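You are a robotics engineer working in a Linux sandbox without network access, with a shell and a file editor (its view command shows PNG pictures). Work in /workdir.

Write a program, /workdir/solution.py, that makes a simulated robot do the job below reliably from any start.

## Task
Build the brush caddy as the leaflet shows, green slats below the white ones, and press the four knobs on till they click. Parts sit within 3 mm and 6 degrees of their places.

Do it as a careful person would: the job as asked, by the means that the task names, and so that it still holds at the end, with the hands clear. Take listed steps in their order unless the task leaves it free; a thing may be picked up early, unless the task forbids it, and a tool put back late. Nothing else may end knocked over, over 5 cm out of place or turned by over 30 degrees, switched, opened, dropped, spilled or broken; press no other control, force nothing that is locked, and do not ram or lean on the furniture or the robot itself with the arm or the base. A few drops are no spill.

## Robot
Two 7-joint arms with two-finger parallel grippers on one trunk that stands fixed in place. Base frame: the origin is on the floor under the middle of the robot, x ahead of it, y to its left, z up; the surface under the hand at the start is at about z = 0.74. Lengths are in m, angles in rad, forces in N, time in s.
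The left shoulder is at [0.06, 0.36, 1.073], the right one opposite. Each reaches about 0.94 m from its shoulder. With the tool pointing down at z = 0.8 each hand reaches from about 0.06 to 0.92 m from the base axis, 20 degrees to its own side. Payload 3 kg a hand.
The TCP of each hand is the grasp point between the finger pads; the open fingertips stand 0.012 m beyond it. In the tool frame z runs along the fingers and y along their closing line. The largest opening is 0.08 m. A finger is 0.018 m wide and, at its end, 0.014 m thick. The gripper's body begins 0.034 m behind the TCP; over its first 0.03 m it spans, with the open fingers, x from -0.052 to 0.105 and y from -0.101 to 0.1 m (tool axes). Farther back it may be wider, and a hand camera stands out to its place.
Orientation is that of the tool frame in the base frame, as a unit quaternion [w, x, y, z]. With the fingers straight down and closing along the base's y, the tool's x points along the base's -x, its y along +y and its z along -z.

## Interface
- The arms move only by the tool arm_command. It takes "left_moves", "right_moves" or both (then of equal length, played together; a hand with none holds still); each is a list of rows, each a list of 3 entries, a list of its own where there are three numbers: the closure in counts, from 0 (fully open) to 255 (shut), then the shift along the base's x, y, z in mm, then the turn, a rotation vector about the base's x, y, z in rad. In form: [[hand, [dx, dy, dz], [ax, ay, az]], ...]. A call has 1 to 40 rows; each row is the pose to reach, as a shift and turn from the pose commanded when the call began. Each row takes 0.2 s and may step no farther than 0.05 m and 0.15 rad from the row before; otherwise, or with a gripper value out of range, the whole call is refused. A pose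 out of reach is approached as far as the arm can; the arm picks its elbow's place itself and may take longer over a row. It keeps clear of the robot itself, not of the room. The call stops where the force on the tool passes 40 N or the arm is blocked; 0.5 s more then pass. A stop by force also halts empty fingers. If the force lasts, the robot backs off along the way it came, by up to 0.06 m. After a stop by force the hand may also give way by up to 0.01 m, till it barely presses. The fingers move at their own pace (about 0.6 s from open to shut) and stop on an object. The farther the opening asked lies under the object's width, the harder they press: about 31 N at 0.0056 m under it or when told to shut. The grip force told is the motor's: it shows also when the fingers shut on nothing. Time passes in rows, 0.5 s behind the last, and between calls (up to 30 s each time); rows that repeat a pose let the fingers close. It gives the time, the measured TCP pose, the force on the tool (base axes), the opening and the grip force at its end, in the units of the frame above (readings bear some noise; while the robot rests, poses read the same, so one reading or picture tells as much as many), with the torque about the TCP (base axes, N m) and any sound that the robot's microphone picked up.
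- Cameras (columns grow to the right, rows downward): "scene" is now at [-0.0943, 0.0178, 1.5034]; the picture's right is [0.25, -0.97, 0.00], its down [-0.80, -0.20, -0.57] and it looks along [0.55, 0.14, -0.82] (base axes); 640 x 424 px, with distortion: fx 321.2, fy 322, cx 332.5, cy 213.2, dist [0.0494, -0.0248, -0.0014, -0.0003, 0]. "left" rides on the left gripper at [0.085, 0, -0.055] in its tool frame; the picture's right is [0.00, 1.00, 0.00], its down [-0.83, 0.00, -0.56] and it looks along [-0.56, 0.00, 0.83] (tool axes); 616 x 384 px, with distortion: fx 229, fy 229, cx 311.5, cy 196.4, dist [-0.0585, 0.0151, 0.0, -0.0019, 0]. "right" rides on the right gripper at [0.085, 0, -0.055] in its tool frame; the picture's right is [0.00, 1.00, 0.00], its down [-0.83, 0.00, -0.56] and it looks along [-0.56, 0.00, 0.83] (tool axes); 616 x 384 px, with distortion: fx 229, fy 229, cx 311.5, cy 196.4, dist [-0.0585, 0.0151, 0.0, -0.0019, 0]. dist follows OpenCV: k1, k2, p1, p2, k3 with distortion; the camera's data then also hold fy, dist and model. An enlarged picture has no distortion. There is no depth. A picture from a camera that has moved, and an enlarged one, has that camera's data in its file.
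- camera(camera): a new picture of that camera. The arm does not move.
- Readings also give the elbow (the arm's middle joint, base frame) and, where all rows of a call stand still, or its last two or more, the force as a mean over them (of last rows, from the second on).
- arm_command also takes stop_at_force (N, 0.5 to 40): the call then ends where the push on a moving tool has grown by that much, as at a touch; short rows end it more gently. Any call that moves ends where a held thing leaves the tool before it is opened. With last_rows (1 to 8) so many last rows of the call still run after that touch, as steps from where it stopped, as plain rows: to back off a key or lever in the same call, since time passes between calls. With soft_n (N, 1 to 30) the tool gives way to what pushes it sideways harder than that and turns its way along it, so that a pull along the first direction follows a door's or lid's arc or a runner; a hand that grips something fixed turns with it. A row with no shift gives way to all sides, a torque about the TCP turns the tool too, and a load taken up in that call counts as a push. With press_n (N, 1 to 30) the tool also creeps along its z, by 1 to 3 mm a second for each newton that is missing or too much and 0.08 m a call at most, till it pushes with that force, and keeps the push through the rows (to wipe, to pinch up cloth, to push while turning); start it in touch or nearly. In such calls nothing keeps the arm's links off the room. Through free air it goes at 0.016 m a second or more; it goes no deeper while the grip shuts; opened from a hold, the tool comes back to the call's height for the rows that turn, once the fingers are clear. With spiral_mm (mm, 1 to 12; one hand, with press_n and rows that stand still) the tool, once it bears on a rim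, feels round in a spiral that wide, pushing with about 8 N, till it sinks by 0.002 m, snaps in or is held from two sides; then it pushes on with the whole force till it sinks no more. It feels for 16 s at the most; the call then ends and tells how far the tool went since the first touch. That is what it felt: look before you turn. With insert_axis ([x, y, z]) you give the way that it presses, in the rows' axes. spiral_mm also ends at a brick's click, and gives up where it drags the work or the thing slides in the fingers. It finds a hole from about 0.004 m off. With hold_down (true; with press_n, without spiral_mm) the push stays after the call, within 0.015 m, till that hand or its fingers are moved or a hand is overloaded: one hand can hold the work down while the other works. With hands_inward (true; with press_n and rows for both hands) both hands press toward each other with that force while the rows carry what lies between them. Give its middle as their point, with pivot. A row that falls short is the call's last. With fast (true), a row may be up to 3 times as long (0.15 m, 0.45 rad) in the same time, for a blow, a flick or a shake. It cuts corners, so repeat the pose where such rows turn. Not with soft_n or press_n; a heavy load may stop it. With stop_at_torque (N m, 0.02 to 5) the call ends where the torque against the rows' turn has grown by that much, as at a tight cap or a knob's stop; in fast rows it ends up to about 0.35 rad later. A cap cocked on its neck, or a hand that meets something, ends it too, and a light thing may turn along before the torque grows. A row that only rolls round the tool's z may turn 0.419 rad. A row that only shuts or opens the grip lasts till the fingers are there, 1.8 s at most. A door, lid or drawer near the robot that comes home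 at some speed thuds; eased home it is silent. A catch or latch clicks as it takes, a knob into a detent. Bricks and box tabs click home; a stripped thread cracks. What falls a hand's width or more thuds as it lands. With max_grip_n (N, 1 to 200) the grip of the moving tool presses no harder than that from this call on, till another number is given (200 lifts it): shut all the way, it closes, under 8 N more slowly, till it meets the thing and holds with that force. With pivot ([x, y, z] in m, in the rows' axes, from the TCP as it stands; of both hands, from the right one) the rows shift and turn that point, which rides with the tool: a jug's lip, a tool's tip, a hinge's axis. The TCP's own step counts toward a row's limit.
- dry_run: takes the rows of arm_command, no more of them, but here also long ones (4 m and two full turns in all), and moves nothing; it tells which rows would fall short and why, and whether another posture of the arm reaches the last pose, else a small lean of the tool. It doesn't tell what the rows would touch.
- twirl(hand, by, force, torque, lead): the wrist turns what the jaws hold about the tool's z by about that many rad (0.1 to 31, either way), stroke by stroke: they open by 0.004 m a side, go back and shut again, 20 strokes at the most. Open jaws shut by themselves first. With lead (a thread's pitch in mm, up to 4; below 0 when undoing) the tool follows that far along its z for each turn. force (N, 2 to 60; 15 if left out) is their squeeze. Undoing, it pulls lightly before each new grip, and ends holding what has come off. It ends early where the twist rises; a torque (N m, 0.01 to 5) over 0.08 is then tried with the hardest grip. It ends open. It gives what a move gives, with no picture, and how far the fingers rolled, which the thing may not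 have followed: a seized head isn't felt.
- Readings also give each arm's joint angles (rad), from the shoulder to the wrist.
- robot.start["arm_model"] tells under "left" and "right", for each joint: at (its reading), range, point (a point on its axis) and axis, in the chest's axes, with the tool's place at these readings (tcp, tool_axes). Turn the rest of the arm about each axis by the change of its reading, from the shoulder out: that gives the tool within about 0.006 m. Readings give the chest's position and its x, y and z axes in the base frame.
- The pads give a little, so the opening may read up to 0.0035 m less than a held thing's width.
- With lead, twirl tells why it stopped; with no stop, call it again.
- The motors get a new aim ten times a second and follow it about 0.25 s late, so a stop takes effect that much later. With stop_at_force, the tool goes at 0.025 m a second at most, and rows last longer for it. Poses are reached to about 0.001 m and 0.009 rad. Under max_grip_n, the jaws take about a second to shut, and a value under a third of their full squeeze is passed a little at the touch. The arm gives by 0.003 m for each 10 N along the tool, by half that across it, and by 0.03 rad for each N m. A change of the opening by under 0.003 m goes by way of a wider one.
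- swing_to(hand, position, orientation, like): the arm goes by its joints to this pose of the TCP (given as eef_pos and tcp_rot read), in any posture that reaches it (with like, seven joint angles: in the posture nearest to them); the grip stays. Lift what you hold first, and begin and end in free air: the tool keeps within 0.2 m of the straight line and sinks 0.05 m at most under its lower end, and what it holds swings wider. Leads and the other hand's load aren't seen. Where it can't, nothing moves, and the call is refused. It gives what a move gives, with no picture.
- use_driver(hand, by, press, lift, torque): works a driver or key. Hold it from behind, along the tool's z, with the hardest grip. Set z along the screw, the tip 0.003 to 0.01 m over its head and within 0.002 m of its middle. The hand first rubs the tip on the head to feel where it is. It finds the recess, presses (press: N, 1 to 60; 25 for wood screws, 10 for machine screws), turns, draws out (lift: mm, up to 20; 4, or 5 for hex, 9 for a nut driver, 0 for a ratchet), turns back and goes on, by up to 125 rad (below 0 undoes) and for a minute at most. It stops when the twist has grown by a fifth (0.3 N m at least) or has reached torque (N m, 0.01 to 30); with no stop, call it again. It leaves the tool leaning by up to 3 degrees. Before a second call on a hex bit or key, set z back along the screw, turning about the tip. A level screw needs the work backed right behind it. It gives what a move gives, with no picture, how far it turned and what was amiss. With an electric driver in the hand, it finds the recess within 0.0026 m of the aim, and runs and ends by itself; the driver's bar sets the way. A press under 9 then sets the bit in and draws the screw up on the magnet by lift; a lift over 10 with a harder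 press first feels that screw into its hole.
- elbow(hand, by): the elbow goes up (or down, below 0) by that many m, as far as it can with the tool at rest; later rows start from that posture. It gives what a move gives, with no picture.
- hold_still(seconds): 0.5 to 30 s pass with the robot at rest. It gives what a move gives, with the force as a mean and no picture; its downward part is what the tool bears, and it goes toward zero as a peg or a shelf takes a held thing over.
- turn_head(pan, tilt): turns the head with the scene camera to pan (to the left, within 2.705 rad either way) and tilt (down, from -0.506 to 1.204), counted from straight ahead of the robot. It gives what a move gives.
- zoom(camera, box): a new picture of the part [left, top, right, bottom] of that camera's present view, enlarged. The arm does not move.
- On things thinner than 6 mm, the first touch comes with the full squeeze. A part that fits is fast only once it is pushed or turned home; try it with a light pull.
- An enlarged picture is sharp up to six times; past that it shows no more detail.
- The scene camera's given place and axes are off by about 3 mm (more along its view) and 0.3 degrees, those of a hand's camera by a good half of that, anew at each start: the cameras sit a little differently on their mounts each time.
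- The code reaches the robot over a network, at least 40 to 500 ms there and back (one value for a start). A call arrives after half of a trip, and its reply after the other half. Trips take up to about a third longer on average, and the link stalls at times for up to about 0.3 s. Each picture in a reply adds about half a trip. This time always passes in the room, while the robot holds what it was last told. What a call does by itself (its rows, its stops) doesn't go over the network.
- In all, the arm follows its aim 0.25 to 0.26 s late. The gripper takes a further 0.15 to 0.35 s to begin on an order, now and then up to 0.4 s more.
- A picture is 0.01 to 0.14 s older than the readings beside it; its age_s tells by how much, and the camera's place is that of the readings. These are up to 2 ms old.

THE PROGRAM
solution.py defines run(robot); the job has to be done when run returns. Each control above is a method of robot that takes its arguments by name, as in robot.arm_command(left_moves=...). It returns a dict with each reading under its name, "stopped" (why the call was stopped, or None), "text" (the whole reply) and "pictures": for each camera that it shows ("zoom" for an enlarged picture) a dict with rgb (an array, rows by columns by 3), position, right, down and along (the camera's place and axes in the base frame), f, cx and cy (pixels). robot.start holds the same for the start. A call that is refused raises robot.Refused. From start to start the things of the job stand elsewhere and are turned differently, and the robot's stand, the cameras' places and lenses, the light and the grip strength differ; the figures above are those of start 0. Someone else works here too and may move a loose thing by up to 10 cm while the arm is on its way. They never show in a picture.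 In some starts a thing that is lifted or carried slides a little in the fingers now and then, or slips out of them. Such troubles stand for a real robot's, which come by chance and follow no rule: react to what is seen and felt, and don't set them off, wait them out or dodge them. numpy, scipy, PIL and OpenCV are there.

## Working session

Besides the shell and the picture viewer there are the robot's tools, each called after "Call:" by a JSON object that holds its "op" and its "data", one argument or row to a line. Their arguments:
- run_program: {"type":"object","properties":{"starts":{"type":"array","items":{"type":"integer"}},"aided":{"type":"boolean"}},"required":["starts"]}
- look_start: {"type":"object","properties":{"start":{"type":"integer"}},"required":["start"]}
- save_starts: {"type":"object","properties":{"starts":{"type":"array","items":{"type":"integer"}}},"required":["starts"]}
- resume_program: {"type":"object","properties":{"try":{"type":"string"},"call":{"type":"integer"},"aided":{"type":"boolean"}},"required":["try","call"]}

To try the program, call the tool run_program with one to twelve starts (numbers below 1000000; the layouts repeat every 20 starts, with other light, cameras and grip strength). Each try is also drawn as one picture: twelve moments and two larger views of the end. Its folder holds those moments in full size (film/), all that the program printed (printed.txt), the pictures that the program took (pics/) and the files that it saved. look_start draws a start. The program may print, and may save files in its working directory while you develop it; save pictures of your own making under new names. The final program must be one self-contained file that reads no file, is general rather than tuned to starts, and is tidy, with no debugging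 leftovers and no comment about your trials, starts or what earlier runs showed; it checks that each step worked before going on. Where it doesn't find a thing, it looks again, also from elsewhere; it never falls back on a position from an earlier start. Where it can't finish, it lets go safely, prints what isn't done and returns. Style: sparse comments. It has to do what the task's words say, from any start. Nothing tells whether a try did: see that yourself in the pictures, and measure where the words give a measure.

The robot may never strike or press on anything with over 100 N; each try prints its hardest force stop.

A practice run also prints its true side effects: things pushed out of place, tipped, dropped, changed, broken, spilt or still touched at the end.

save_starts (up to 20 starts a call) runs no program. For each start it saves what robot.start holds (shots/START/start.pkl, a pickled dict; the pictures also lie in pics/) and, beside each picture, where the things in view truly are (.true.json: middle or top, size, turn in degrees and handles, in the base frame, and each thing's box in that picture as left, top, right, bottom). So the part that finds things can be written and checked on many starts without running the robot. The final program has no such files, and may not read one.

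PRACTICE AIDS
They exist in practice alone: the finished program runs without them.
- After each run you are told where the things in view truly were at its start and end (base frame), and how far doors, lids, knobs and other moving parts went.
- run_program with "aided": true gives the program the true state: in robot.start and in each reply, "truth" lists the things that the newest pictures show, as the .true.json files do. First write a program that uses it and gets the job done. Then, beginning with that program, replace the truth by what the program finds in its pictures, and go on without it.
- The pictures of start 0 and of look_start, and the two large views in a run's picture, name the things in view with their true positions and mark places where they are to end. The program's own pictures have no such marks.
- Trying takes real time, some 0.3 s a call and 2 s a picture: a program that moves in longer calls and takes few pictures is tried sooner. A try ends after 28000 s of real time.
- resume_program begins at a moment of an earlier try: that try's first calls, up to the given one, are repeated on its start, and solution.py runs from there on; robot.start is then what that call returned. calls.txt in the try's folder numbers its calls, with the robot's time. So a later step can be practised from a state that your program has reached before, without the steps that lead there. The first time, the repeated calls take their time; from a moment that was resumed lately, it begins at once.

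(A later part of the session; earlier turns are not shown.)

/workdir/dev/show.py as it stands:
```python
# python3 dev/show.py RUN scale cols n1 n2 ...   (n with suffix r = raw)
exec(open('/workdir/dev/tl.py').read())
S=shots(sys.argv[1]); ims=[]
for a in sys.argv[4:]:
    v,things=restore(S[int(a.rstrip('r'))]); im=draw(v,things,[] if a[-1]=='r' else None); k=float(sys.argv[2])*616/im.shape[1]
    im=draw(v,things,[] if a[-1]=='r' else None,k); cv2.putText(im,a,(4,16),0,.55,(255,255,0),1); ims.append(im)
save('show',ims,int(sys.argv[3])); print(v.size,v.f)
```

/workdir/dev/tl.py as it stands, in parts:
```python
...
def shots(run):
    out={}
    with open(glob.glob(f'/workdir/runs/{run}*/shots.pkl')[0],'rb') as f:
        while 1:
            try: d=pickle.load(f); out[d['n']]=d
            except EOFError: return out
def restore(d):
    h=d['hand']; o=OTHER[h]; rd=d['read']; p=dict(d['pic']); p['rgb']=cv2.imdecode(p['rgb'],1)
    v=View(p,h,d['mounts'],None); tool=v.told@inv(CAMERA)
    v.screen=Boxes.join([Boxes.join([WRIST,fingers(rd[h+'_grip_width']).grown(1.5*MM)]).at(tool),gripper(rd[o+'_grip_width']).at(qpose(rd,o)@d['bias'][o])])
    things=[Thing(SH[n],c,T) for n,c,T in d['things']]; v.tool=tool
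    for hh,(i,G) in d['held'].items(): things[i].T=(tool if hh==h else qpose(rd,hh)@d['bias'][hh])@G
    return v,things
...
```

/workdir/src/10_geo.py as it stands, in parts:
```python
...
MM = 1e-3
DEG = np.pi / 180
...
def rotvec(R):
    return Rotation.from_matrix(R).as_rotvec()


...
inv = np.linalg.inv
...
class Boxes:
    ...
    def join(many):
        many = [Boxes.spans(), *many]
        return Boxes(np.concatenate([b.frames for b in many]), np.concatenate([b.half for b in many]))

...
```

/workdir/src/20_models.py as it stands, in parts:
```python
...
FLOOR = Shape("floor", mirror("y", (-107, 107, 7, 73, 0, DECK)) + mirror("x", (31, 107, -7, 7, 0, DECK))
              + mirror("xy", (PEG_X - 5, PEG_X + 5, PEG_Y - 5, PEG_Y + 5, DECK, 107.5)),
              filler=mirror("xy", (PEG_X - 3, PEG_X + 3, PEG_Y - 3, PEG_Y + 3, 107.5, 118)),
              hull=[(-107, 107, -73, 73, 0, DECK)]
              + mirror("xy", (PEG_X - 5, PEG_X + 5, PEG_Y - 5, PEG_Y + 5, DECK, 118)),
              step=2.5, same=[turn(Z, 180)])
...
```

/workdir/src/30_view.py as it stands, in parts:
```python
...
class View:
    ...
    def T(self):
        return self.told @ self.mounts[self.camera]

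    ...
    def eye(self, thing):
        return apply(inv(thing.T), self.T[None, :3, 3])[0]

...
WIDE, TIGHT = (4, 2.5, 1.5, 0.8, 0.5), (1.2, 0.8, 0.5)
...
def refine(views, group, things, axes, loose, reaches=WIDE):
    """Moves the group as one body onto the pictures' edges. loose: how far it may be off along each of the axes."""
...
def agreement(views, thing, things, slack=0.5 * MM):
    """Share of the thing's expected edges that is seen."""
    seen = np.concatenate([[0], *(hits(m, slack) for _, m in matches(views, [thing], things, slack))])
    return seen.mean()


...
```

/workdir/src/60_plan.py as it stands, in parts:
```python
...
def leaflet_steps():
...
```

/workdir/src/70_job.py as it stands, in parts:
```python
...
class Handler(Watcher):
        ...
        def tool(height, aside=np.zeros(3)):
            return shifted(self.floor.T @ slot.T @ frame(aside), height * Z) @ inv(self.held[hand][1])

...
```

```bash
cd /workdir && cat > dev/t16.py <<'E'
# posts' poses relative to the floor, and held part relative to floor, in given pictures
exec(open('/workdir/dev/tl.py').read())
S=shots(sys.argv[1]); steps=[s for st in leaflet_steps() for s in st]
for n in map(int,sys.argv[2:]):
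    d=S[n]; v,things=restore(d); floor=[t for t in things if t.shape is FLOOR][0]
    caddy=[floor]+[things[i] for i in d['slots'] if i is not None]
    refine([v],caddy,things,np.eye(3),np.array([.003,.003,0,0,0,.02]))
    out=[]
    for t in caddy[1:5]:
        T0=t.T; refine([v],[t],things,floor.T[:3,:3],np.array([.001,.001,0,0,0,.1]),(2,1.2,.8,.5)); D=(inv(floor.T)@t.T-inv(floor.T)@T0)[:2,3]/MM
        out.append(f"{D.round(1)}{rotvec((inv(T0)@t.T)[:3,:3])[2]/DEG*np.sign(T0[2,2]):.1f}/{agreement([v],t,things):.2f}")
    h=''
    for hh,(i,G) in d['held'].items():
        t=things[i]; refine([v],[t],things,v.tool[:3,:3],np.array([4,.6,4,5,80,5])*MM,TIGHT); L=inv(floor.T)@t.T; h=f"{(L[:3,3]/MM).round(1)} {(L[:3,0]).round(3)}"
    print(n,d['hand'][0],' '.join(out),h)
E
python3 dev/t16.py 017_start80 46 47 48 50 51 52 53 100 101 102 104 105 106 107 110 112 113;  python3 dev/show.py 017_start80 1.3 2 48 49r 102 103r
```

```text
46 r [0.8 0.2]0.2/0.84 [-0.1 -0.2]0.2/0.88 [0.1 0.1]-0.6/0.97 [-0.   0.1]0.0/0.88 [ -0.9 -58.9 156.5] [1.   0.   0.01]
47 r [0.4 0.2]-0.4/0.77 [ 0. -0.]0.4/0.96 [-0.3 -0.2]-0.4/0.95 [0.  0.1]-0.5/0.88 [ -0.8 -57.8 126.9] [ 1.   -0.    0.01]
48 r [ 0.5 -0.1]0.2/0.86 [ 0. -0.]0.2/0.92 [-0.1 -0.1]-0.5/0.97 [0.  0.3]-0.5/0.88 [  0.2 -58.2 117.2] [ 1.   -0.    0.02]
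50 r [ 0.3 -0. ]-0.4/0.81 [ 0. -0.]0.2/0.93 [-0.1 -0.1]-0.7/0.93 [0.  0.2]-0.3/0.89 [  0.4 -58.2 117. ] [ 1. -0.  0.]
51 r [ 0.3 -0. ]-0.3/0.83 [ 0. -0.]0.1/0.93 [-0.1 -0.1]-0.6/0.94 [0.  0.2]-0.4/0.90 [  0.9 -57.7 119. ] [ 1. -0.  0.]
52 r [ 0.2 -0.1]-0.1/0.82 [ 0. -0.]0.1/0.91 [-0.1 -0.1]-0.7/0.93 [-0.   0.3]-0.5/0.91 [ -0.8 -58.  118.8] [ 1. -0.  0.]
53 r [0.3 0.1]0.7/0.96 [-0.1 -0.1]0.5/0.94 [ 0.1 -0.2]-0.2/0.95 [ 0.3 -0.4]-0.9/0.88 
100 r [ 0.  -0.8]1.6/0.78 [-0.2 -0.2]-0.6/0.81 [0.1 0. ]0.8/0.87 [-0.2 -0. ]-1.6/0.92 [-90.6  -0.1 159.1] [-0.  1. -0.]
101 r [-0.2 -0.9]1.5/0.85 [-0.  -0.2]-0.8/0.70 [-0.1 -0.2]0.5/0.93 [0. 0.]0.2/0.42 [-92.5   0.2 127.3] [-0.    1.   -0.01]
102 r [-0.2 -1. ]1.3/0.90 [ 0.  -0.4]-0.3/0.81 [0.2 0. ]0.6/0.93 [ 0.1 -0. ]0.6/0.36 [-91.9  -0.5 122.1] [-0.    1.   -0.01]
104 r [-0.1 -0.9]1.0/0.87 [-0.  -0.9]1.9/0.77 [ 0.  -0.2]0.7/0.86 [ 0.1 -0. ]0.7/0.26 [-91.5  -0.3 122.8] [-0.01  1.    0.01]
105 r [-0.  -0.8]1.2/0.82 [-0.  -1.2]3.4/0.73 [ 0. -0.]0.7/0.90 [-0.1 -0. ]-0.5/0.08 [-91.8  -0.4 121. ] [-0.  1. -0.]
106 r [-0.1 -0.6]0.8/0.86 [ 0.  -0.2]-0.5/0.91 [-0.  -0.1]0.8/0.88 [0.1 0. ]1.1/0.49 [-92.6  -1.4 120.8] [-0.01  1.   -0.01]
107 r [-0.2 -0.7]0.9/0.93 [ 0.  -0.3]-0.7/0.88 [0.2 0.1]0.8/0.86 [ 0. -0.]0.3/0.31 [-92.8   0.3 124.2] [0. 1. 0.]
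110 r [-0.1 -1. ]0.4/0.83 [ 0.1 -0.2]-0.8/0.86 [0.1 0.1]0.9/0.86 [0.1 0. ]0.5/0.66 [-93.   -0.9 123.6] [-0.    1.   -0.01]
112 r [-0.1 -0.6]0.5/0.92 [-0.  -0.9]2.0/0.83 [-0.  -0.2]1.0/0.89 [-0. -0.]-0.0/0.38 [-91.1   1.  123.9] [-0.01  1.    0.01]
113 r [-0.1 -1. ]0.3/0.83 [-0.1 -1. ]2.0/0.93 [ 0.  -0.1]0.9/0.82 [-0.3 -0.3]0.8/0.83 
[616 385] 474.6
```

View /workdir/pics/show.png

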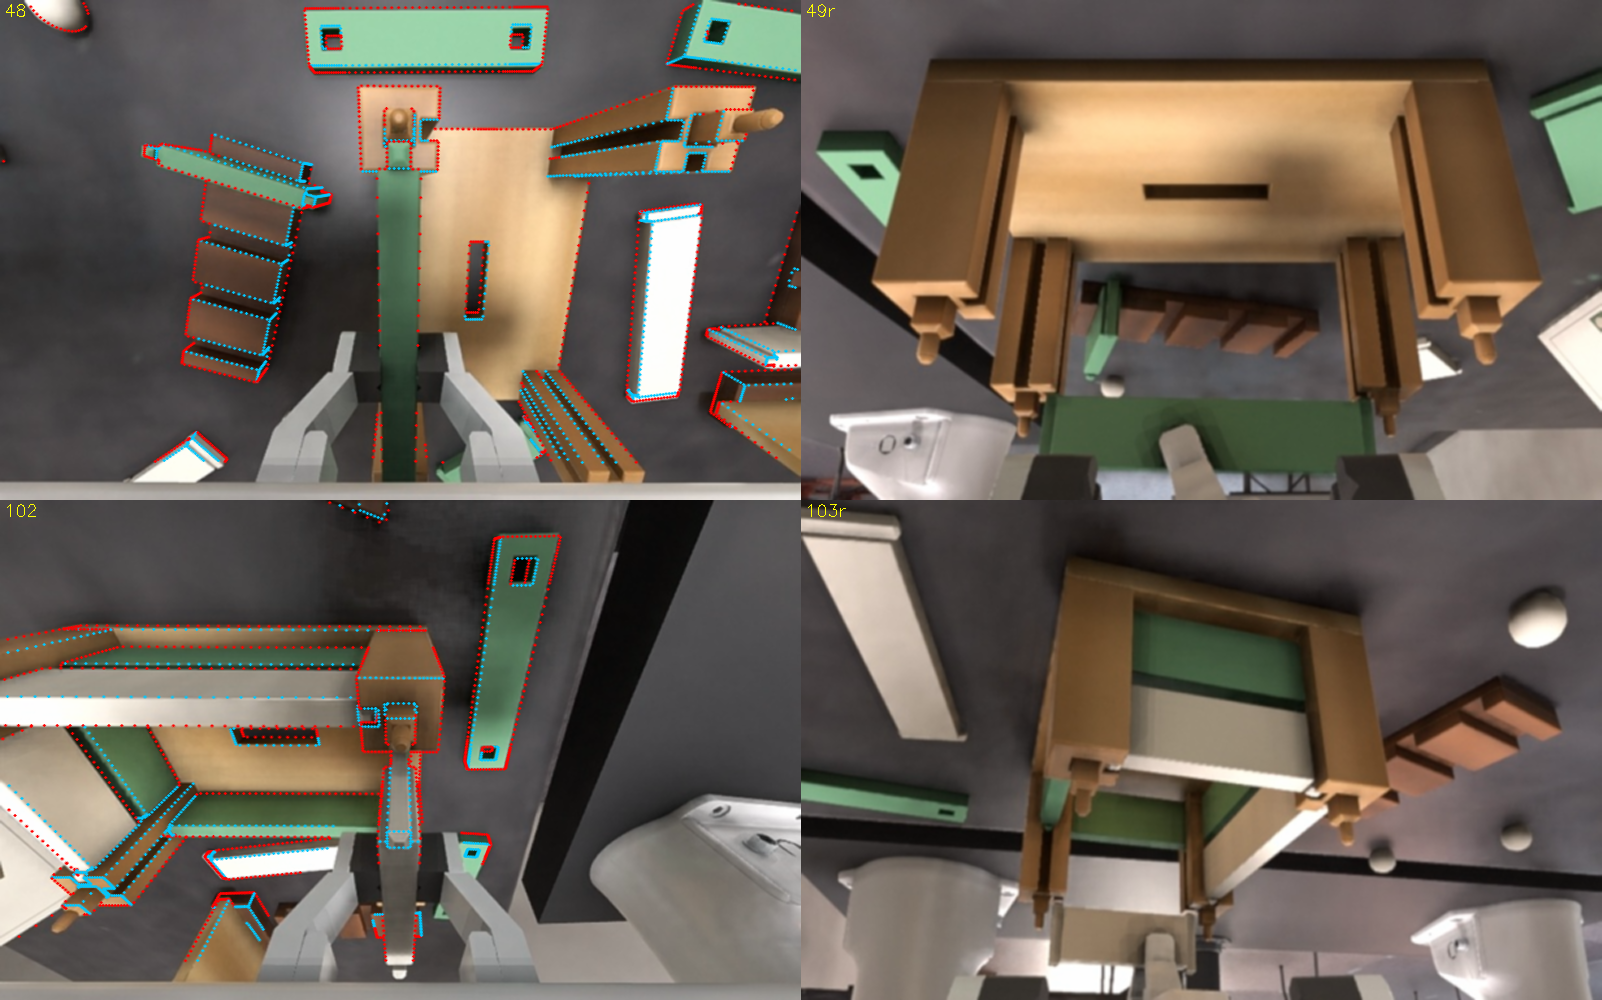

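```bash
cd /workdir; wc -l src/*
```

```text
  155 src/10_geo.py
  178 src/20_models.py
  229 src/30_view.py
  144 src/40_find.py
  211 src/50_arm.py
  231 src/60_plan.py
  125 src/65_drag.py
  587 src/70_job.py
 1860 total
```

```bash
cd /workdir; cat src/10_geo* src/20_models*
```

```text
"""Builds the brush caddy: posts, green slats, white slats, handle board, rails, knobs."""
import itertools

import cv2
import numpy as np
from scipy import ndimage
from scipy.linalg import eigh
from scipy.spatial.transform import Rotation

MM = 1e-3
DEG = np.pi / 180
TABLE = 0.74
HANDS = ("left", "right")
OTHER = {"left": "right", "right": "left"}
SIDE = {"left": 1, "right": -1}
X, Y, Z = np.eye(3)
DOWN = np.diag([-1.0, 1.0, -1.0])
CORNERS = np.array(list(itertools.product((-1, 1), repeat=3)), float)


# ---------------------------------------------------------------- geometry

def rot(vector):
    return Rotation.from_rotvec(np.reshape(vector, (-1, 3))).as_matrix().reshape(np.shape(vector) + (3,))


def rotvec(R):
    return Rotation.from_matrix(R).as_rotvec()


def frame(p=(0, 0, 0), R=np.eye(3)):
    p, R = np.asarray(p, float), np.asarray(R, float)
    T = np.zeros(np.broadcast_shapes(p.shape[:-1], R.shape[:-2]) + (4, 4))
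    T[..., :3, :3], T[..., :3, 3], T[..., 3, 3] = R, p, 1
    return T


def turn(axis, degrees):
    return frame(R=rot(axis * degrees * DEG))


def nudge(d):
    """Frame for a small shift and turn (x, y, z, rx, ry, rz)."""
    d = np.asarray(d, float)
    return frame(d[..., :3], rot(d[..., 3:]))


def shifted(T, d):
    return frame(d) @ T


inv = np.linalg.inv


def apply(T, P):
    return P @ np.swapaxes(T[..., :3, :3], -1, -2) + T[..., None, :3, 3]


def unit(v):
    return v / (np.linalg.norm(v, axis=-1, keepdims=True) + 1e-12)


def ramp(v, low, high):
    return np.clip((v - low) / (high - low), 0, 1)


def apart(A, B):
    """Distance and angle between two frames."""
    return np.linalg.norm(A[:3, 3] - B[:3, 3]), np.linalg.norm(rotvec(A[:3, :3].T @ B[:3, :3]))


class Boxes:
    """Oriented boxes: frames (..., n, 4, 4) and half sizes (n, 3)."""

    def __init__(self, frames, half):
        self.frames, self.half = frames, half

    @staticmethod
    def spans(*spans):
        s = np.array(spans, float).reshape(-1, 3, 2) * MM
        return Boxes(frame(s.mean(2)), np.abs(s[..., 1] - s[..., 0]) / 2)

    @staticmethod
    def join(many):
        many = [Boxes.spans(), *many]
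        return Boxes(np.concatenate([b.frames for b in many]), np.concatenate([b.half for b in many]))

    def at(self, T):
        return Boxes(T[..., None, :, :] @ self.frames, self.half)

    def grown(self, by):
        return Boxes(self.frames, self.half + by)

    def corners(self):
        return apply(self.frames, CORNERS * self.half[:, None])

    def lowest(self):
        return (self.frames[..., 2, 3] - (np.abs(self.frames[..., 2, :3]) * self.half).sum(-1)).min(-1)

    def local(self, P):
        return (P - self.frames[:, None, :3, 3]) @ self.frames[:, :3, :3]

    def contain(self, P):
        return (np.abs(self.local(P)) < self.half[:, None]).all(2).any(0)

    def distance(self, P):
        out = np.maximum(np.abs(self.local(P)) - self.half[:, None], 0)
        return np.linalg.norm(out, axis=2).min(0, initial=1.0)

    def hide(self, P, eye, beyond=False):
        """Which points have a box between them and the eye, or else behind them."""
        if not len(P):
            return np.zeros(0, bool)
        middle = P.mean(0)
        ray = eye - middle
        centre = self.frames[:, :3, 3] - middle
        along = np.clip(centre @ ray / (ray @ ray), 0, 1)
        near = np.linalg.norm(centre - along[:, None] * ray, axis=1) < (
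            np.linalg.norm(self.half, axis=1) + np.linalg.norm(P - middle, axis=1).max())
        some = self if beyond else Boxes(self.frames[near], self.half[near])
        a = some.local(P)
        d = (some.local(eye[None]) - a) * (-1 if beyond else 1)
        d = np.where(np.abs(d) < 1e-9, 1e-9, d)
        t0, t1 = (-some.half[:, None] - a) / d, (some.half[:, None] - a) / d
        enter, leave = np.minimum(t0, t1).max(2), np.maximum(t0, t1).min(2)
        return ((enter < leave) & (leave > 0) & (enter < 1)).any(0)

    def gap(self, other, cap=0.03):
        """Lower bound on the distance to the other boxes, one value per leading pose."""
        lead = self.frames.shape[:-3]
        A, B = self.frames.reshape(-1, len(self.half), 4, 4), other.frames
        if len(A) > 500:
            return np.concatenate([Boxes(A[k:k + 500], self.half).gap(other, cap) for k in range(0, len(A), 500)]).reshape(lead)
        reach_a = (np.abs(A[..., :3, :3]) @ self.half[:, :, None])[..., 0]
        reach_b = (np.abs(B[:, :3, :3]) @ other.half[:, :, None])[..., 0] + cap
        close = True
        for k in range(3):
            close = close & (np.abs(A[:, :, None, k, 3] - B[:, k, 3]) < reach_a[:, :, None, k] + reach_b[:, k])
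        n, i, j = np.nonzero(close)
        Ra = A[n, i, :3, :3]
        C = np.swapaxes(Ra, 1, 2) @ B[j, :3, :3]
        t = np.einsum("nij,ni->nj", Ra, B[j, :3, 3] - A[n, i, :3, 3])
        a, b, M = self.half[i], other.half[j], np.abs(C)
        sep = np.maximum((np.abs(t) - a - np.einsum("nij,nj->ni", M, b)).max(1),
                         (np.abs(np.einsum("nij,ni->nj", C, t)) - b - np.einsum("nij,ni->nj", M, a)).max(1))
        for u, v in itertools.product(range(3), repeat=2):
            u1, u2, v1, v2 = (u + 1) % 3, (u + 2) % 3, (v + 1) % 3, (v + 2) % 3
            size = np.sqrt(np.maximum(1 - C[:, u, v] ** 2, 0))
            s = (np.abs(t[:, u2] * C[:, u1, v] - t[:, u1] * C[:, u2, v]) - a[:, u1] * M[:, u2, v]
                 - a[:, u2] * M[:, u1, v] - b[:, v1] * M[:, u, v2] - b[:, v2] * M[:, u, v1])
            sep = np.maximum(sep, np.where(size > 0.05, s / np.maximum(size, 0.05), -1))
        out = np.full(len(A), float(cap))
        np.minimum.at(out, n, sep)
        return out.reshape(lead)


# ---------------------------------------------------------------- models (sizes in mm)

def mirror(axes, *spans):
    spans = [tuple(s) for s in spans]
    for axis in axes:
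        k = "xyz".index(axis) * 2
        spans += [s[:k] + (-s[k + 1], -s[k]) + s[k + 2:] for s in spans]
    return spans


class Shape:
    """A union of boxes with sampled edges and faces. Fillers stand for rounded bits and carry no samples."""

    def __init__(self, name, solid, filler=(), hull=None, step=2.0, same=(), rests=(), cuts=(11,)):
        self.name = name
        self.solid = solid if isinstance(solid, Boxes) else Boxes.spans(*solid)
        self.body = Boxes.join([self.solid, Boxes.spans(*filler)])
        self.hull = self.section = Boxes.spans(*hull) if hull else self.body
        self.same = np.array([np.eye(4), *same])
        self.tips = self.body.corners().reshape(-1, 3)
        self.middle = (self.tips.max(0) + self.tips.min(0)) / 2
        self.foot = np.array([0, 0, self.tips[:, 2].min()])
        self.radius = np.linalg.norm(self.tips - self.middle, axis=1).max()
        self.rests = [(self.resting(T), cut * MM) for T, cut in zip((np.eye(4), *rests), cuts)]
        self.sample(step * MM)

    def resting(self, T):
        return shifted(T, -Z * apply(T, self.tips)[:, 2].min())

    def sample(self, step):
        edges, faces = [], []
        eps = 0.05 * MM
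        for T, half in zip(self.solid.frames, self.solid.half):
            axes, centre = T[:3, :3].T, T[:3, 3]

            def marks(k, pitch):
                n = max(1, round(2 * half[k] / pitch))
                return ((np.arange(n) + 0.5) / n * 2 - 1) * half[k]

            for k, su, sv in itertools.product(range(3), (-1, 1), (-1, 1)):
                u, v = (k + 1) % 3, (k + 2) % 3
                a, b = axes[u] * su, axes[v] * sv
                pitch = step * np.clip(np.sqrt(half[k] / (6 * step)), 0.6, 2.5)
                P = centre + a * half[u] + b * half[v] + marks(k, pitch)[:, None] * axes[k]
                free = ~np.any([self.body.contain(P + eps * d) for d in (a + b, a - b, b - a)], 0)
                edges += [(p, axes[k], a, b) for p in P[free]]
            for k, s in itertools.product(range(3), (-1, 1)):
                u, v = (k + 1) % 3, (k + 2) % 3
                grid = np.array(list(itertools.product(marks(u, 3 * step), marks(v, 3 * step))))
                P = centre + s * half[k] * axes[k] + grid @ axes[[u, v]]
                area = 4 * half[u] * half[v] / len(P)
                faces += [(p, s * axes[k] * area) for p in P[~self.body.contain(P + eps * s * axes[k])]]
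        self.edges, self.faces = np.array(edges), np.array(faces)

    def edges_from(self, eye):
        """Visible edge points with their direction and outward side, and which are on the outline."""
        P, D, A, B = self.edges.transpose(1, 0, 2)
        look = unit(eye - P)
        fa, fb = (A * look).sum(1), (B * look).sum(1)
        keep = (np.maximum(fa, fb) > 0.05) & (np.abs((D * look).sum(1)) < 0.97)
        keep[keep] = ~self.body.hide((P + 0.05 * MM * (A + B))[keep], eye)
        out = unit(np.cross(D, look))
        out *= np.sign((out * (A + B)).sum(1))[:, None]
        outline = np.minimum(fa, fb) < 0
        outline[keep] &= ~self.body.hide((P + 1.5 * MM * out)[keep], eye, beyond=True)
        return P[keep], D[keep], out[keep], outline[keep]

    def faces_from(self, eye):
        """Visible surface points, their normals and the area that each stands for."""
        P, N = self.faces.transpose(1, 0, 2)
        area = (N * unit(eye - P)).sum(1)
        keep = area > 0
        keep[keep] = ~self.body.hide((P + 0.05 * MM * unit(N))[keep], eye)
        return P[keep], unit(N[keep]), area[keep]


class Ball(Shape):
    def __init__(self, name, radius, foot, **more):
        self.size = radius * MM
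        r = radius * 0.8
        super().__init__(name, [(-r, r, -r, r, -foot, radius)],
                         hull=[(-radius, radius, -radius, radius, -foot, radius)], **more)

    def ring(self, eye, share, n):
        look, far = unit(eye), np.linalg.norm(eye)
        u = unit(np.cross(look, [0.6, 0.5, 0.1]))
        v = np.cross(look, u)
        a = np.arange(n)[:, None] * 2 * np.pi / n
        out = np.cos(a) * u + np.sin(a) * v
        back = self.size ** 2 / far
        return look * back + out * share * np.sqrt(self.size ** 2 - back ** 2), np.cross(look, out), out

    def edges_from(self, eye):
        P, D, out = self.ring(eye, 1, 48)
        keep = P[:, 2] > -0.7 * self.size
        return P[keep], D[keep], out[keep], np.ones(keep.sum(), bool)

    def faces_from(self, eye):
        P = np.concatenate([self.ring(eye, 0.35, 6)[0], self.ring(eye, 0.75, 12)[0]])
        return P, unit(P), np.full(len(P), np.pi * self.size ** 2 / len(P))


def slat(name, body, end):
    return Shape(name, [(-body, body, -6, 6, -17.4, 17.4), *mirror("x", (body, end, -3.1, 3.1, -19.4, 19.4))],
                 filler=mirror("xz", (body + 2, end - 2, -1.3, 1.3, 19.4, 21)),
                 hull=[(-body, body, -6, 6, -17.4, 17.4), *mirror("x", (body, end, -3.1, 3.1, -21, 21))],
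                 same=FLIPS, rests=[turn(X, 90)], cuts=(33, 11))


FLIPS = [turn(X, 180), turn(Y, 180), turn(Z, 180)]
PEG_X, PEG_Y, DECK, POST_TOP = 92, 58, 12, 97
FLOOR = Shape("floor", mirror("y", (-107, 107, 7, 73, 0, DECK)) + mirror("x", (31, 107, -7, 7, 0, DECK))
              + mirror("xy", (PEG_X - 5, PEG_X + 5, PEG_Y - 5, PEG_Y + 5, DECK, 107.5)),
              filler=mirror("xy", (PEG_X - 3, PEG_X + 3, PEG_Y - 3, PEG_Y + 3, 107.5, 118)),
              hull=[(-107, 107, -73, 73, 0, DECK)]
              + mirror("xy", (PEG_X - 5, PEG_X + 5, PEG_Y - 5, PEG_Y + 5, DECK, 118)),
              step=2.5, same=[turn(Z, 180)])
POST = Shape("post", [(*s, -42.5, 42.5) for s in (
    (-15, -5.8, -15, 15), (-5.8, 15, -15, -5.8), (-5.8, -3.7, 5.8, 15), (5.8, 15, -5.8, -3.7),
    (-3.7, 5.8, 5.8, 8), (5.8, 8, -3.7, 8), (3.7, 15, 8, 15), (8, 15, 3.7, 8))],
    hull=[(-15, 15, -15, 15, -42.5, 42.5)], same=[turn(unit(X + Y), 180)], rests=[turn(X, 90), turn(Y, 90)],
    cuts=(80, 28, 28))
LONG = slat("long slat", 76, 82.7)
SHORT = slat("short slat", 42, 48.6)
HANDLE = Shape("handle board", [(-84.5, 84.5, -6, 6, 12, 95), (-30, 30, -6, 6, 0, 12), (-65, 65, -6, 6, 95, 110.5),
                                (-40, 40, -6, 6, 135.5, 152), *mirror("x", (43, 65, -6, 6, 110.5, 127))],
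               filler=mirror("x", (40, 62, -6, 6, 127, 146), (30, 43, -6, 6, 110.5, 135.5)),
               hull=[(-84.5, 84.5, -6, 6, 12, 95), (-30, 30, -6, 6, 0, 12), (-65, 65, -6, 6, 95, 110.5),
                     (-62, 62, -6, 6, 135.5, 152), *mirror("x", (34, 65, -6, 6, 110.5, 135.5))],
               step=2.5, same=[turn(Z, 180)], rests=[turn(X, 90)], cuts=(80, 11))
RAIL = Shape("top rail", [(-52, 52, -15, 15, -6, 6), *mirror("x", (64, 73, -15, 15, -6, 6)),
                          *mirror("xy", (52, 64, 6, 15, -6, 6))],
             hull=[(-73, 73, -15, 15, -6, 6)], same=FLIPS, rests=[turn(X, 90)], cuts=(11, 28))
KNOB = Ball("knob", 12.3, 9.2, same=[turn(Z, a) for a in range(15, 360, 15)])
RACK = Shape("rack", [(-88, 88, -29.5, 29.5, 0, 7), *mirror("x", (76, 88, -29.5, 29.5, 7, 19), (30, 62, -29.5, 29.5, 7, 19)),
                      (-16, 16, -29.5, 29.5, 7, 19)], step=3, same=[turn(Z, 180)])
RACK.section = Boxes.spans((-88, 88, -29.5, 29.5, 0, 19))
HOLDER = Shape("holder", [*mirror("y", (-69.5, 69.5, 7, 21.5, 0, 17)), *mirror("x", (31, 69.5, -7, 7, 0, 17))],
               step=3, same=[turn(Z, 180)])
LEAFLET = Shape("leaflet", Boxes.spans((0, 2, -211, 211, 0, 303)).at(turn(Y, 30)), step=6)
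LEAFLET.section = Boxes.spans((5, 115, -211, 211, 0, 20))
LEAFLET.hull = Boxes.join([Boxes.spans((-2, 90, -211, 211, 0, 308)).at(turn(Y, 30)),
                           Boxes.spans((90, 210, -211, 211, 0, 150))])

WRIST = Boxes.spans((-21, 21, -102, 102, -52, -34), (-26, 26, -104, 104, -75, -52), (-32, 32, -104, 104, -110, -75),
                    (-52, -27, -17, 17, -80, -43), (-45, 45, -45, 45, -300, -108), (-43, 43, -95, 95, -152, -108))
LENS = Boxes.spans((74, 110, -14, 14, -82, -48), (28, 78, -6, 6, -98, -68))
CAMERA = frame([0.085, 0, -0.055], np.array([[0, 1, 0], [-0.8264, 0, -0.5631], [-0.5631, 0, 0.8264]]).T)


def fingers(opening):
    w = opening / 2 / MM
    return Boxes.spans(*mirror("y", (-9, 9, w, w + 14, -7, 9), (-7, 7, w, w + 14, 9, 12),
                               (-10, 10, w + 4, w + 20, -16, -7), (-10.5, 10.5, w + 10, w + 25, -34, -16)))


def gripper(opening):
    return Boxes.join([WRIST, LENS, fingers(opening)])


class Thing:
    def __init__(self, shape, colour, T):
        self.shape, self.colour, self.T = shape, colour, T

    def hull(self):
        return self.shape.hull.at(self.T)

    def centre(self):
        return apply(self.T, self.shape.middle[None])[0]

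    def __str__(self):
        return f"{self.colour} {self.shape.name}" if self.shape in (LONG, SHORT) else self.shape.name


def hulls(things, without=()):
    return Boxes.join([t.hull() for t in things if t not in without])
```

```bash
cd /workdir; cat src/50_arm*
```

```text
# ---------------------------------------------------------------- arms

class Trouble(Exception):
    pass


def skew(v):
    return np.cross(np.eye(3), v)


def orient(tilt, yaw):
    """Tool axes for a lean away from straight down (a level rotation vector) and a yaw."""
    return rot(tilt) @ rot(np.multiply.outer(yaw, Z)) @ DOWN


def split(R):
    z = R[..., 2]
    tilt = unit(np.cross(-Z, z)) * np.arccos(np.clip(-z[..., 2:], -1, 1))
    flat = rot(-tilt) @ R @ DOWN
    return tilt, np.arctan2(flat[..., 1, 0], flat[..., 0, 0])


class Arm:
    EASY = np.array([0, 0, 0, 2.0, 0, 1.2, 0])
    PULL = np.array([0, 0, 0.5, 0, 0.1, 0, 0])
    SWIVEL = np.array([0, 0, 0, 0, 0, 0, 0.12])  # the wrist's turn that the elbow can make up for
    ALONG = np.array([0.3, 0.65, 1, 1.25, 1.5, 1.75, 1.75, 2, 2, 3])
    ASIDE = np.array([0, 0, 0, 0, 0, -0.06, 0.06, -0.06, 0.06, 0])
    GIRTH = np.array([0.1, 0.1, 0.12, 0.1, 0.1, 0.065, 0.065, 0.07, 0.07, 0.07])

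    def __init__(self, model, chest, axes):
        self.at, self.range = np.array(model["at"]), np.array(model["range"])
        self.points = apply(chest, np.array(model["point"]))
        self.axes = np.array(model["axis"]) @ chest[:3, :3].T
        self.tool = frame(apply(chest, np.array([model["tcp"]]))[0], axes)
        self.pan, self.roll = np.sign(self.axes[0, 2]), np.sign(self.axes[6] @ axes[:, 2])

    def forward(self, q):
        T, points, axes = np.tile(np.eye(4), (len(q), 1, 1)), [], []
        for p, a, angle in zip(self.points, self.axes, (q - self.at).T[..., None, None]):
            points.append(T[:, :3, :3] @ p + T[:, :3, 3])
            axes.append(T[:, :3, :3] @ a)
            K = skew(unit(a))
            R = np.eye(3) + np.sin(angle) * K + (1 - np.cos(angle)) * (K @ K)
            T = T @ frame(p - R @ p, R)
        return T @ self.tool, np.stack(points, 1), np.stack(axes, 1)

    def limbs(self, q):
        """Middles of balls, GIRTH in radius, that fill the arm from the shoulder to the wrist."""
        tool, points, axes = self.forward(q)
        chain = np.stack([points[:, 1], points[:, 3], points[:, 4], tool[:, :3, 3] - 0.21 * tool[:, :3, 2]], 1)
        return np.maximum(1 - np.abs(self.ALONG[:, None] - np.arange(4)), 0) @ chain + self.ASIDE[:, None] * axes[:, None, 5]

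    def heading(self, T):
        wrist = T[..., :3, 3] - 0.2 * T[..., :3, 2] - self.points[0]
        return np.arctan2(wrist[..., 1], wrist[..., 0])

    def solve(self, T):
        """Joint angles for the poses, and by how much each stays inside the joints' ranges."""
        low, high = self.range.T
        middle = self.range[6].mean()
        q = np.tile(self.EASY, (len(T), 1))
        q[:, 0] = self.pan * self.heading(T)
        q[:, 6] = self.roll * (self.heading(T) - split(T[:, :3, :3])[1])
        for _ in range(18):
            tool, points, axes = self.forward(q)
            miss = np.hstack([T[:, :3, 3] - tool[:, :3, 3],
                              0.3 * rotvec(T[:, :3, :3] @ np.swapaxes(tool[:, :3, :3], 1, 2))])
            Jt = np.concatenate([np.cross(axes, tool[:, None, :3, 3] - points), 0.3 * axes], 2)
            J = np.swapaxes(Jt, 1, 2)
            wish = self.PULL * (self.EASY - q)
            step = wish + (Jt @ np.linalg.solve(J @ Jt + 2e-4 * np.eye(6), miss[..., None] - J @ wish[..., None]))[..., 0]
            q += step / np.maximum(np.abs(step).max(1, keepdims=True) / 0.4, 1)
            q[:, :6] = np.clip(q[:, :6], low[:6], high[:6])
        q[:, 6] = (q[:, 6] - middle + np.pi) % (2 * np.pi) + middle - np.pi
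        room = (np.minimum(q - np.maximum(low, [-2, -2, -2, 0.45, -2, 0.15, -9]), high - q) + self.SWIVEL).min(1)
        return q, np.where(np.linalg.norm(miss, axis=1) < 2 * MM, room, -1)

    def coordinates(self, T, roll=None):
        """Place, lean and yaw, the yaw counted so that the wrist can turn from one pose to another."""
        roll = self.solve(T[None])[0][0, 6] if roll is None else roll
        tilt, yaw = split(T[:3, :3])
        near = self.heading(T) - self.roll * roll
        return np.r_[T[:3, 3], tilt, near + (yaw - near + np.pi) % (2 * np.pi) - np.pi]


def limb_gap(a, b):
    return (np.linalg.norm(a[:, :, None] - b[:, None], axis=3) - Arm.GIRTH[:, None] - Arm.GIRTH).min((1, 2))


def limb_room(limbs, room):
    """Free distance between the forearm and the table or the boxes."""
    balls = limbs[:, 3:]
    free = np.minimum(room.distance(balls.reshape(-1, 3)).reshape(balls.shape[:2]), balls[..., 2] - TABLE)
    return (free - Arm.GIRTH[3:]).min(1)


def poses(coordinates):
    return frame(coordinates[..., :3], orient(coordinates[..., 3:6], coordinates[..., 6]))


def glide(stops, pace=0.046, swing=0.13):
    """Poses one row apart through the given coordinates, easing into and out of each."""
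    out = [stops[:1]]
    for a, b in zip(stops, stops[1:]):
        d = b - a
        n = max(np.linalg.norm(d[:3]) / pace, np.linalg.norm(d[3:]) / swing)
        if n > 0.01:
            k = np.arange(int(np.ceil(n)) + (2 if n > 1 else 0))
            speed = np.minimum(np.minimum(k + 1, len(k) - k) / 3, 1)
            out.append(a + (np.cumsum(speed) / speed.sum())[:, None] * d)
    return poses(np.concatenate(out[1:] or out))


def line(A, B, pace, swing=0.03):
    far, angle = apart(A, B)
    n = int(np.ceil(max(far / pace, angle / swing, 1)))
    share = np.arange(1, n + 1)[:, None] / n
    return frame(A[:3, 3] + share * (B - A)[:3, 3], rot(share * rotvec(B[:3, :3] @ A[:3, :3].T)) @ A[:3, :3])


def counts(opening):
    return int(np.clip(round(255 * (1 - opening / 0.08)), 0, 255))


class Rig:
    """The robot: its readings, plain moves and pictures."""

    def __init__(self, robot):
        self.robot, self.read, self.settled, self.heard = robot, dict(robot.start), True, ""
        self.closure = {h: counts(self.width(h)) for h in HANDS}
        self.bias = {h: np.eye(4) for h in HANDS}
        self.mounts = {h: np.eye(4) for h in HANDS}
        self.scatter = {h: np.zeros(3) for h in HANDS}
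        self.lens = {h: robot.start["pictures"][h] for h in HANDS}
        chest = frame(self.read["chest position"], np.array(self.read["chest axes"]).T)
        self.arms = {h: Arm(self.read["arm_model"][h], chest, self.pose(h)[:3, :3]) for h in HANDS}

    def reading(self, hand):
        w, *v = self.read[f"{hand}_tcp_rot"]
        return frame(self.read[f"{hand}_eef_pos"], Rotation.from_quat([*v, w]).as_matrix())

    def pose(self, hand):
        return self.reading(hand) @ self.bias[hand]

    def coordinates(self, hand):
        return self.arms[hand].coordinates(self.pose(hand), self.read[f"{hand}_joint angles"][6])

    def width(self, hand):
        return self.read[f"{hand}_grip_width"]

    def force(self, hand):
        return np.array(self.read[f"{hand}_wrist_force"])

    def rows(self, hand, start, path):
        turns = rotvec(path[:, :3, :3] @ start[:3, :3].T)
        shifts = (path[:, :3, 3] - start[:3, 3]) / MM
        return [[self.closure[hand], d.tolist(), a.tolist()] for d, a in zip(shifts, turns)]

    def call(self, control, **arguments):
        reply = getattr(self.robot, control)(**arguments)
        self.read.update(reply)
        self.heard += str(reply.get("heard", ""))
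        self.settled = control == "hold_still"
        return reply["stopped"]

    def follow(self, paths, **options):
        """Plays the hands' paths from where they are; tells why that was stopped, if it was."""
        start = {h: shifted(self.pose(h), -self.scatter[h]) for h in paths}
        total, stopped = max(map(len, paths.values())), None
        rest = {h: path[np.minimum(np.arange(total), len(path) - 1)] for h, path in paths.items()}
        while total and not stopped:
            rows = {h: self.rows(h, start[h], path[:40]) for h, path in rest.items()}
            n = min(next((k for k, row in enumerate(r) if np.linalg.norm(row[2]) > 2.8), len(r)) for r in rows.values())
            stopped = self.call("arm_command", **{f"{h}_moves": r[:n] for h, r in rows.items()}, **options)
            start = {h: path[n - 1] for h, path in rest.items()}
            rest, total = {h: path[n:] for h, path in rest.items()}, total - n
        for h, path in paths.items():  # half of a slow move's miss is chance and must not be corrected
            miss = (self.pose(h) - path[-1])[:3, 3]
            self.scatter[h] = miss / 2 * ("soft_n" in options and not stopped and np.linalg.norm(miss) < 1.5 * MM)
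        return stopped

    def jaws(self, hand, opening):
        self.closure[hand] = counts(opening)
        return self.call("arm_command", **{f"{hand}_moves": [[self.closure[hand], [0, 0, 0], [0, 0, 0]]]})

    def settle(self):
        if not self.settled:
            self.call("hold_still", seconds=0.5)

    def picture(self, hand, points=None):
        """A view from the hand's camera, enlarged round the given points."""
        self.settle()
        lens = self.lens[hand]
        size = np.array(lens["rgb"].shape[1::-1], float)
        low, high = np.zeros(2), size
        if points is not None:
            Q = apply(inv(self.pose(hand) @ CAMERA), points)
            uv = np.clip(lens["f"] * Q[:, :2] / np.maximum(Q[:, 2:], 0.01) + [lens["cx"], lens["cy"]], 0, size)
            half = size / 2 * np.clip(((np.ptp(uv, axis=0) + 16) / size).max(), 0.25, 1)
            middle = np.clip((uv.min(0) + uv.max(0)) / 2, half, size - half)
            low, high = middle - half, middle + half
        shot = self.robot.zoom(camera=hand, box=np.r_[low, high].round().astype(int).tolist())["pictures"]["zoom"]
        other = OTHER[hand]
        view = View(shot, hand, self.mounts, None)
        self.bias[hand] = inv(self.reading(hand)) @ view.told @ inv(CAMERA)
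        view.screen = Boxes.join([Boxes.join([WRIST, fingers(self.width(hand)).grown(1.5 * MM)]).at(self.pose(hand)),
                                  gripper(self.width(other)).at(self.pose(other))])
        return view
```

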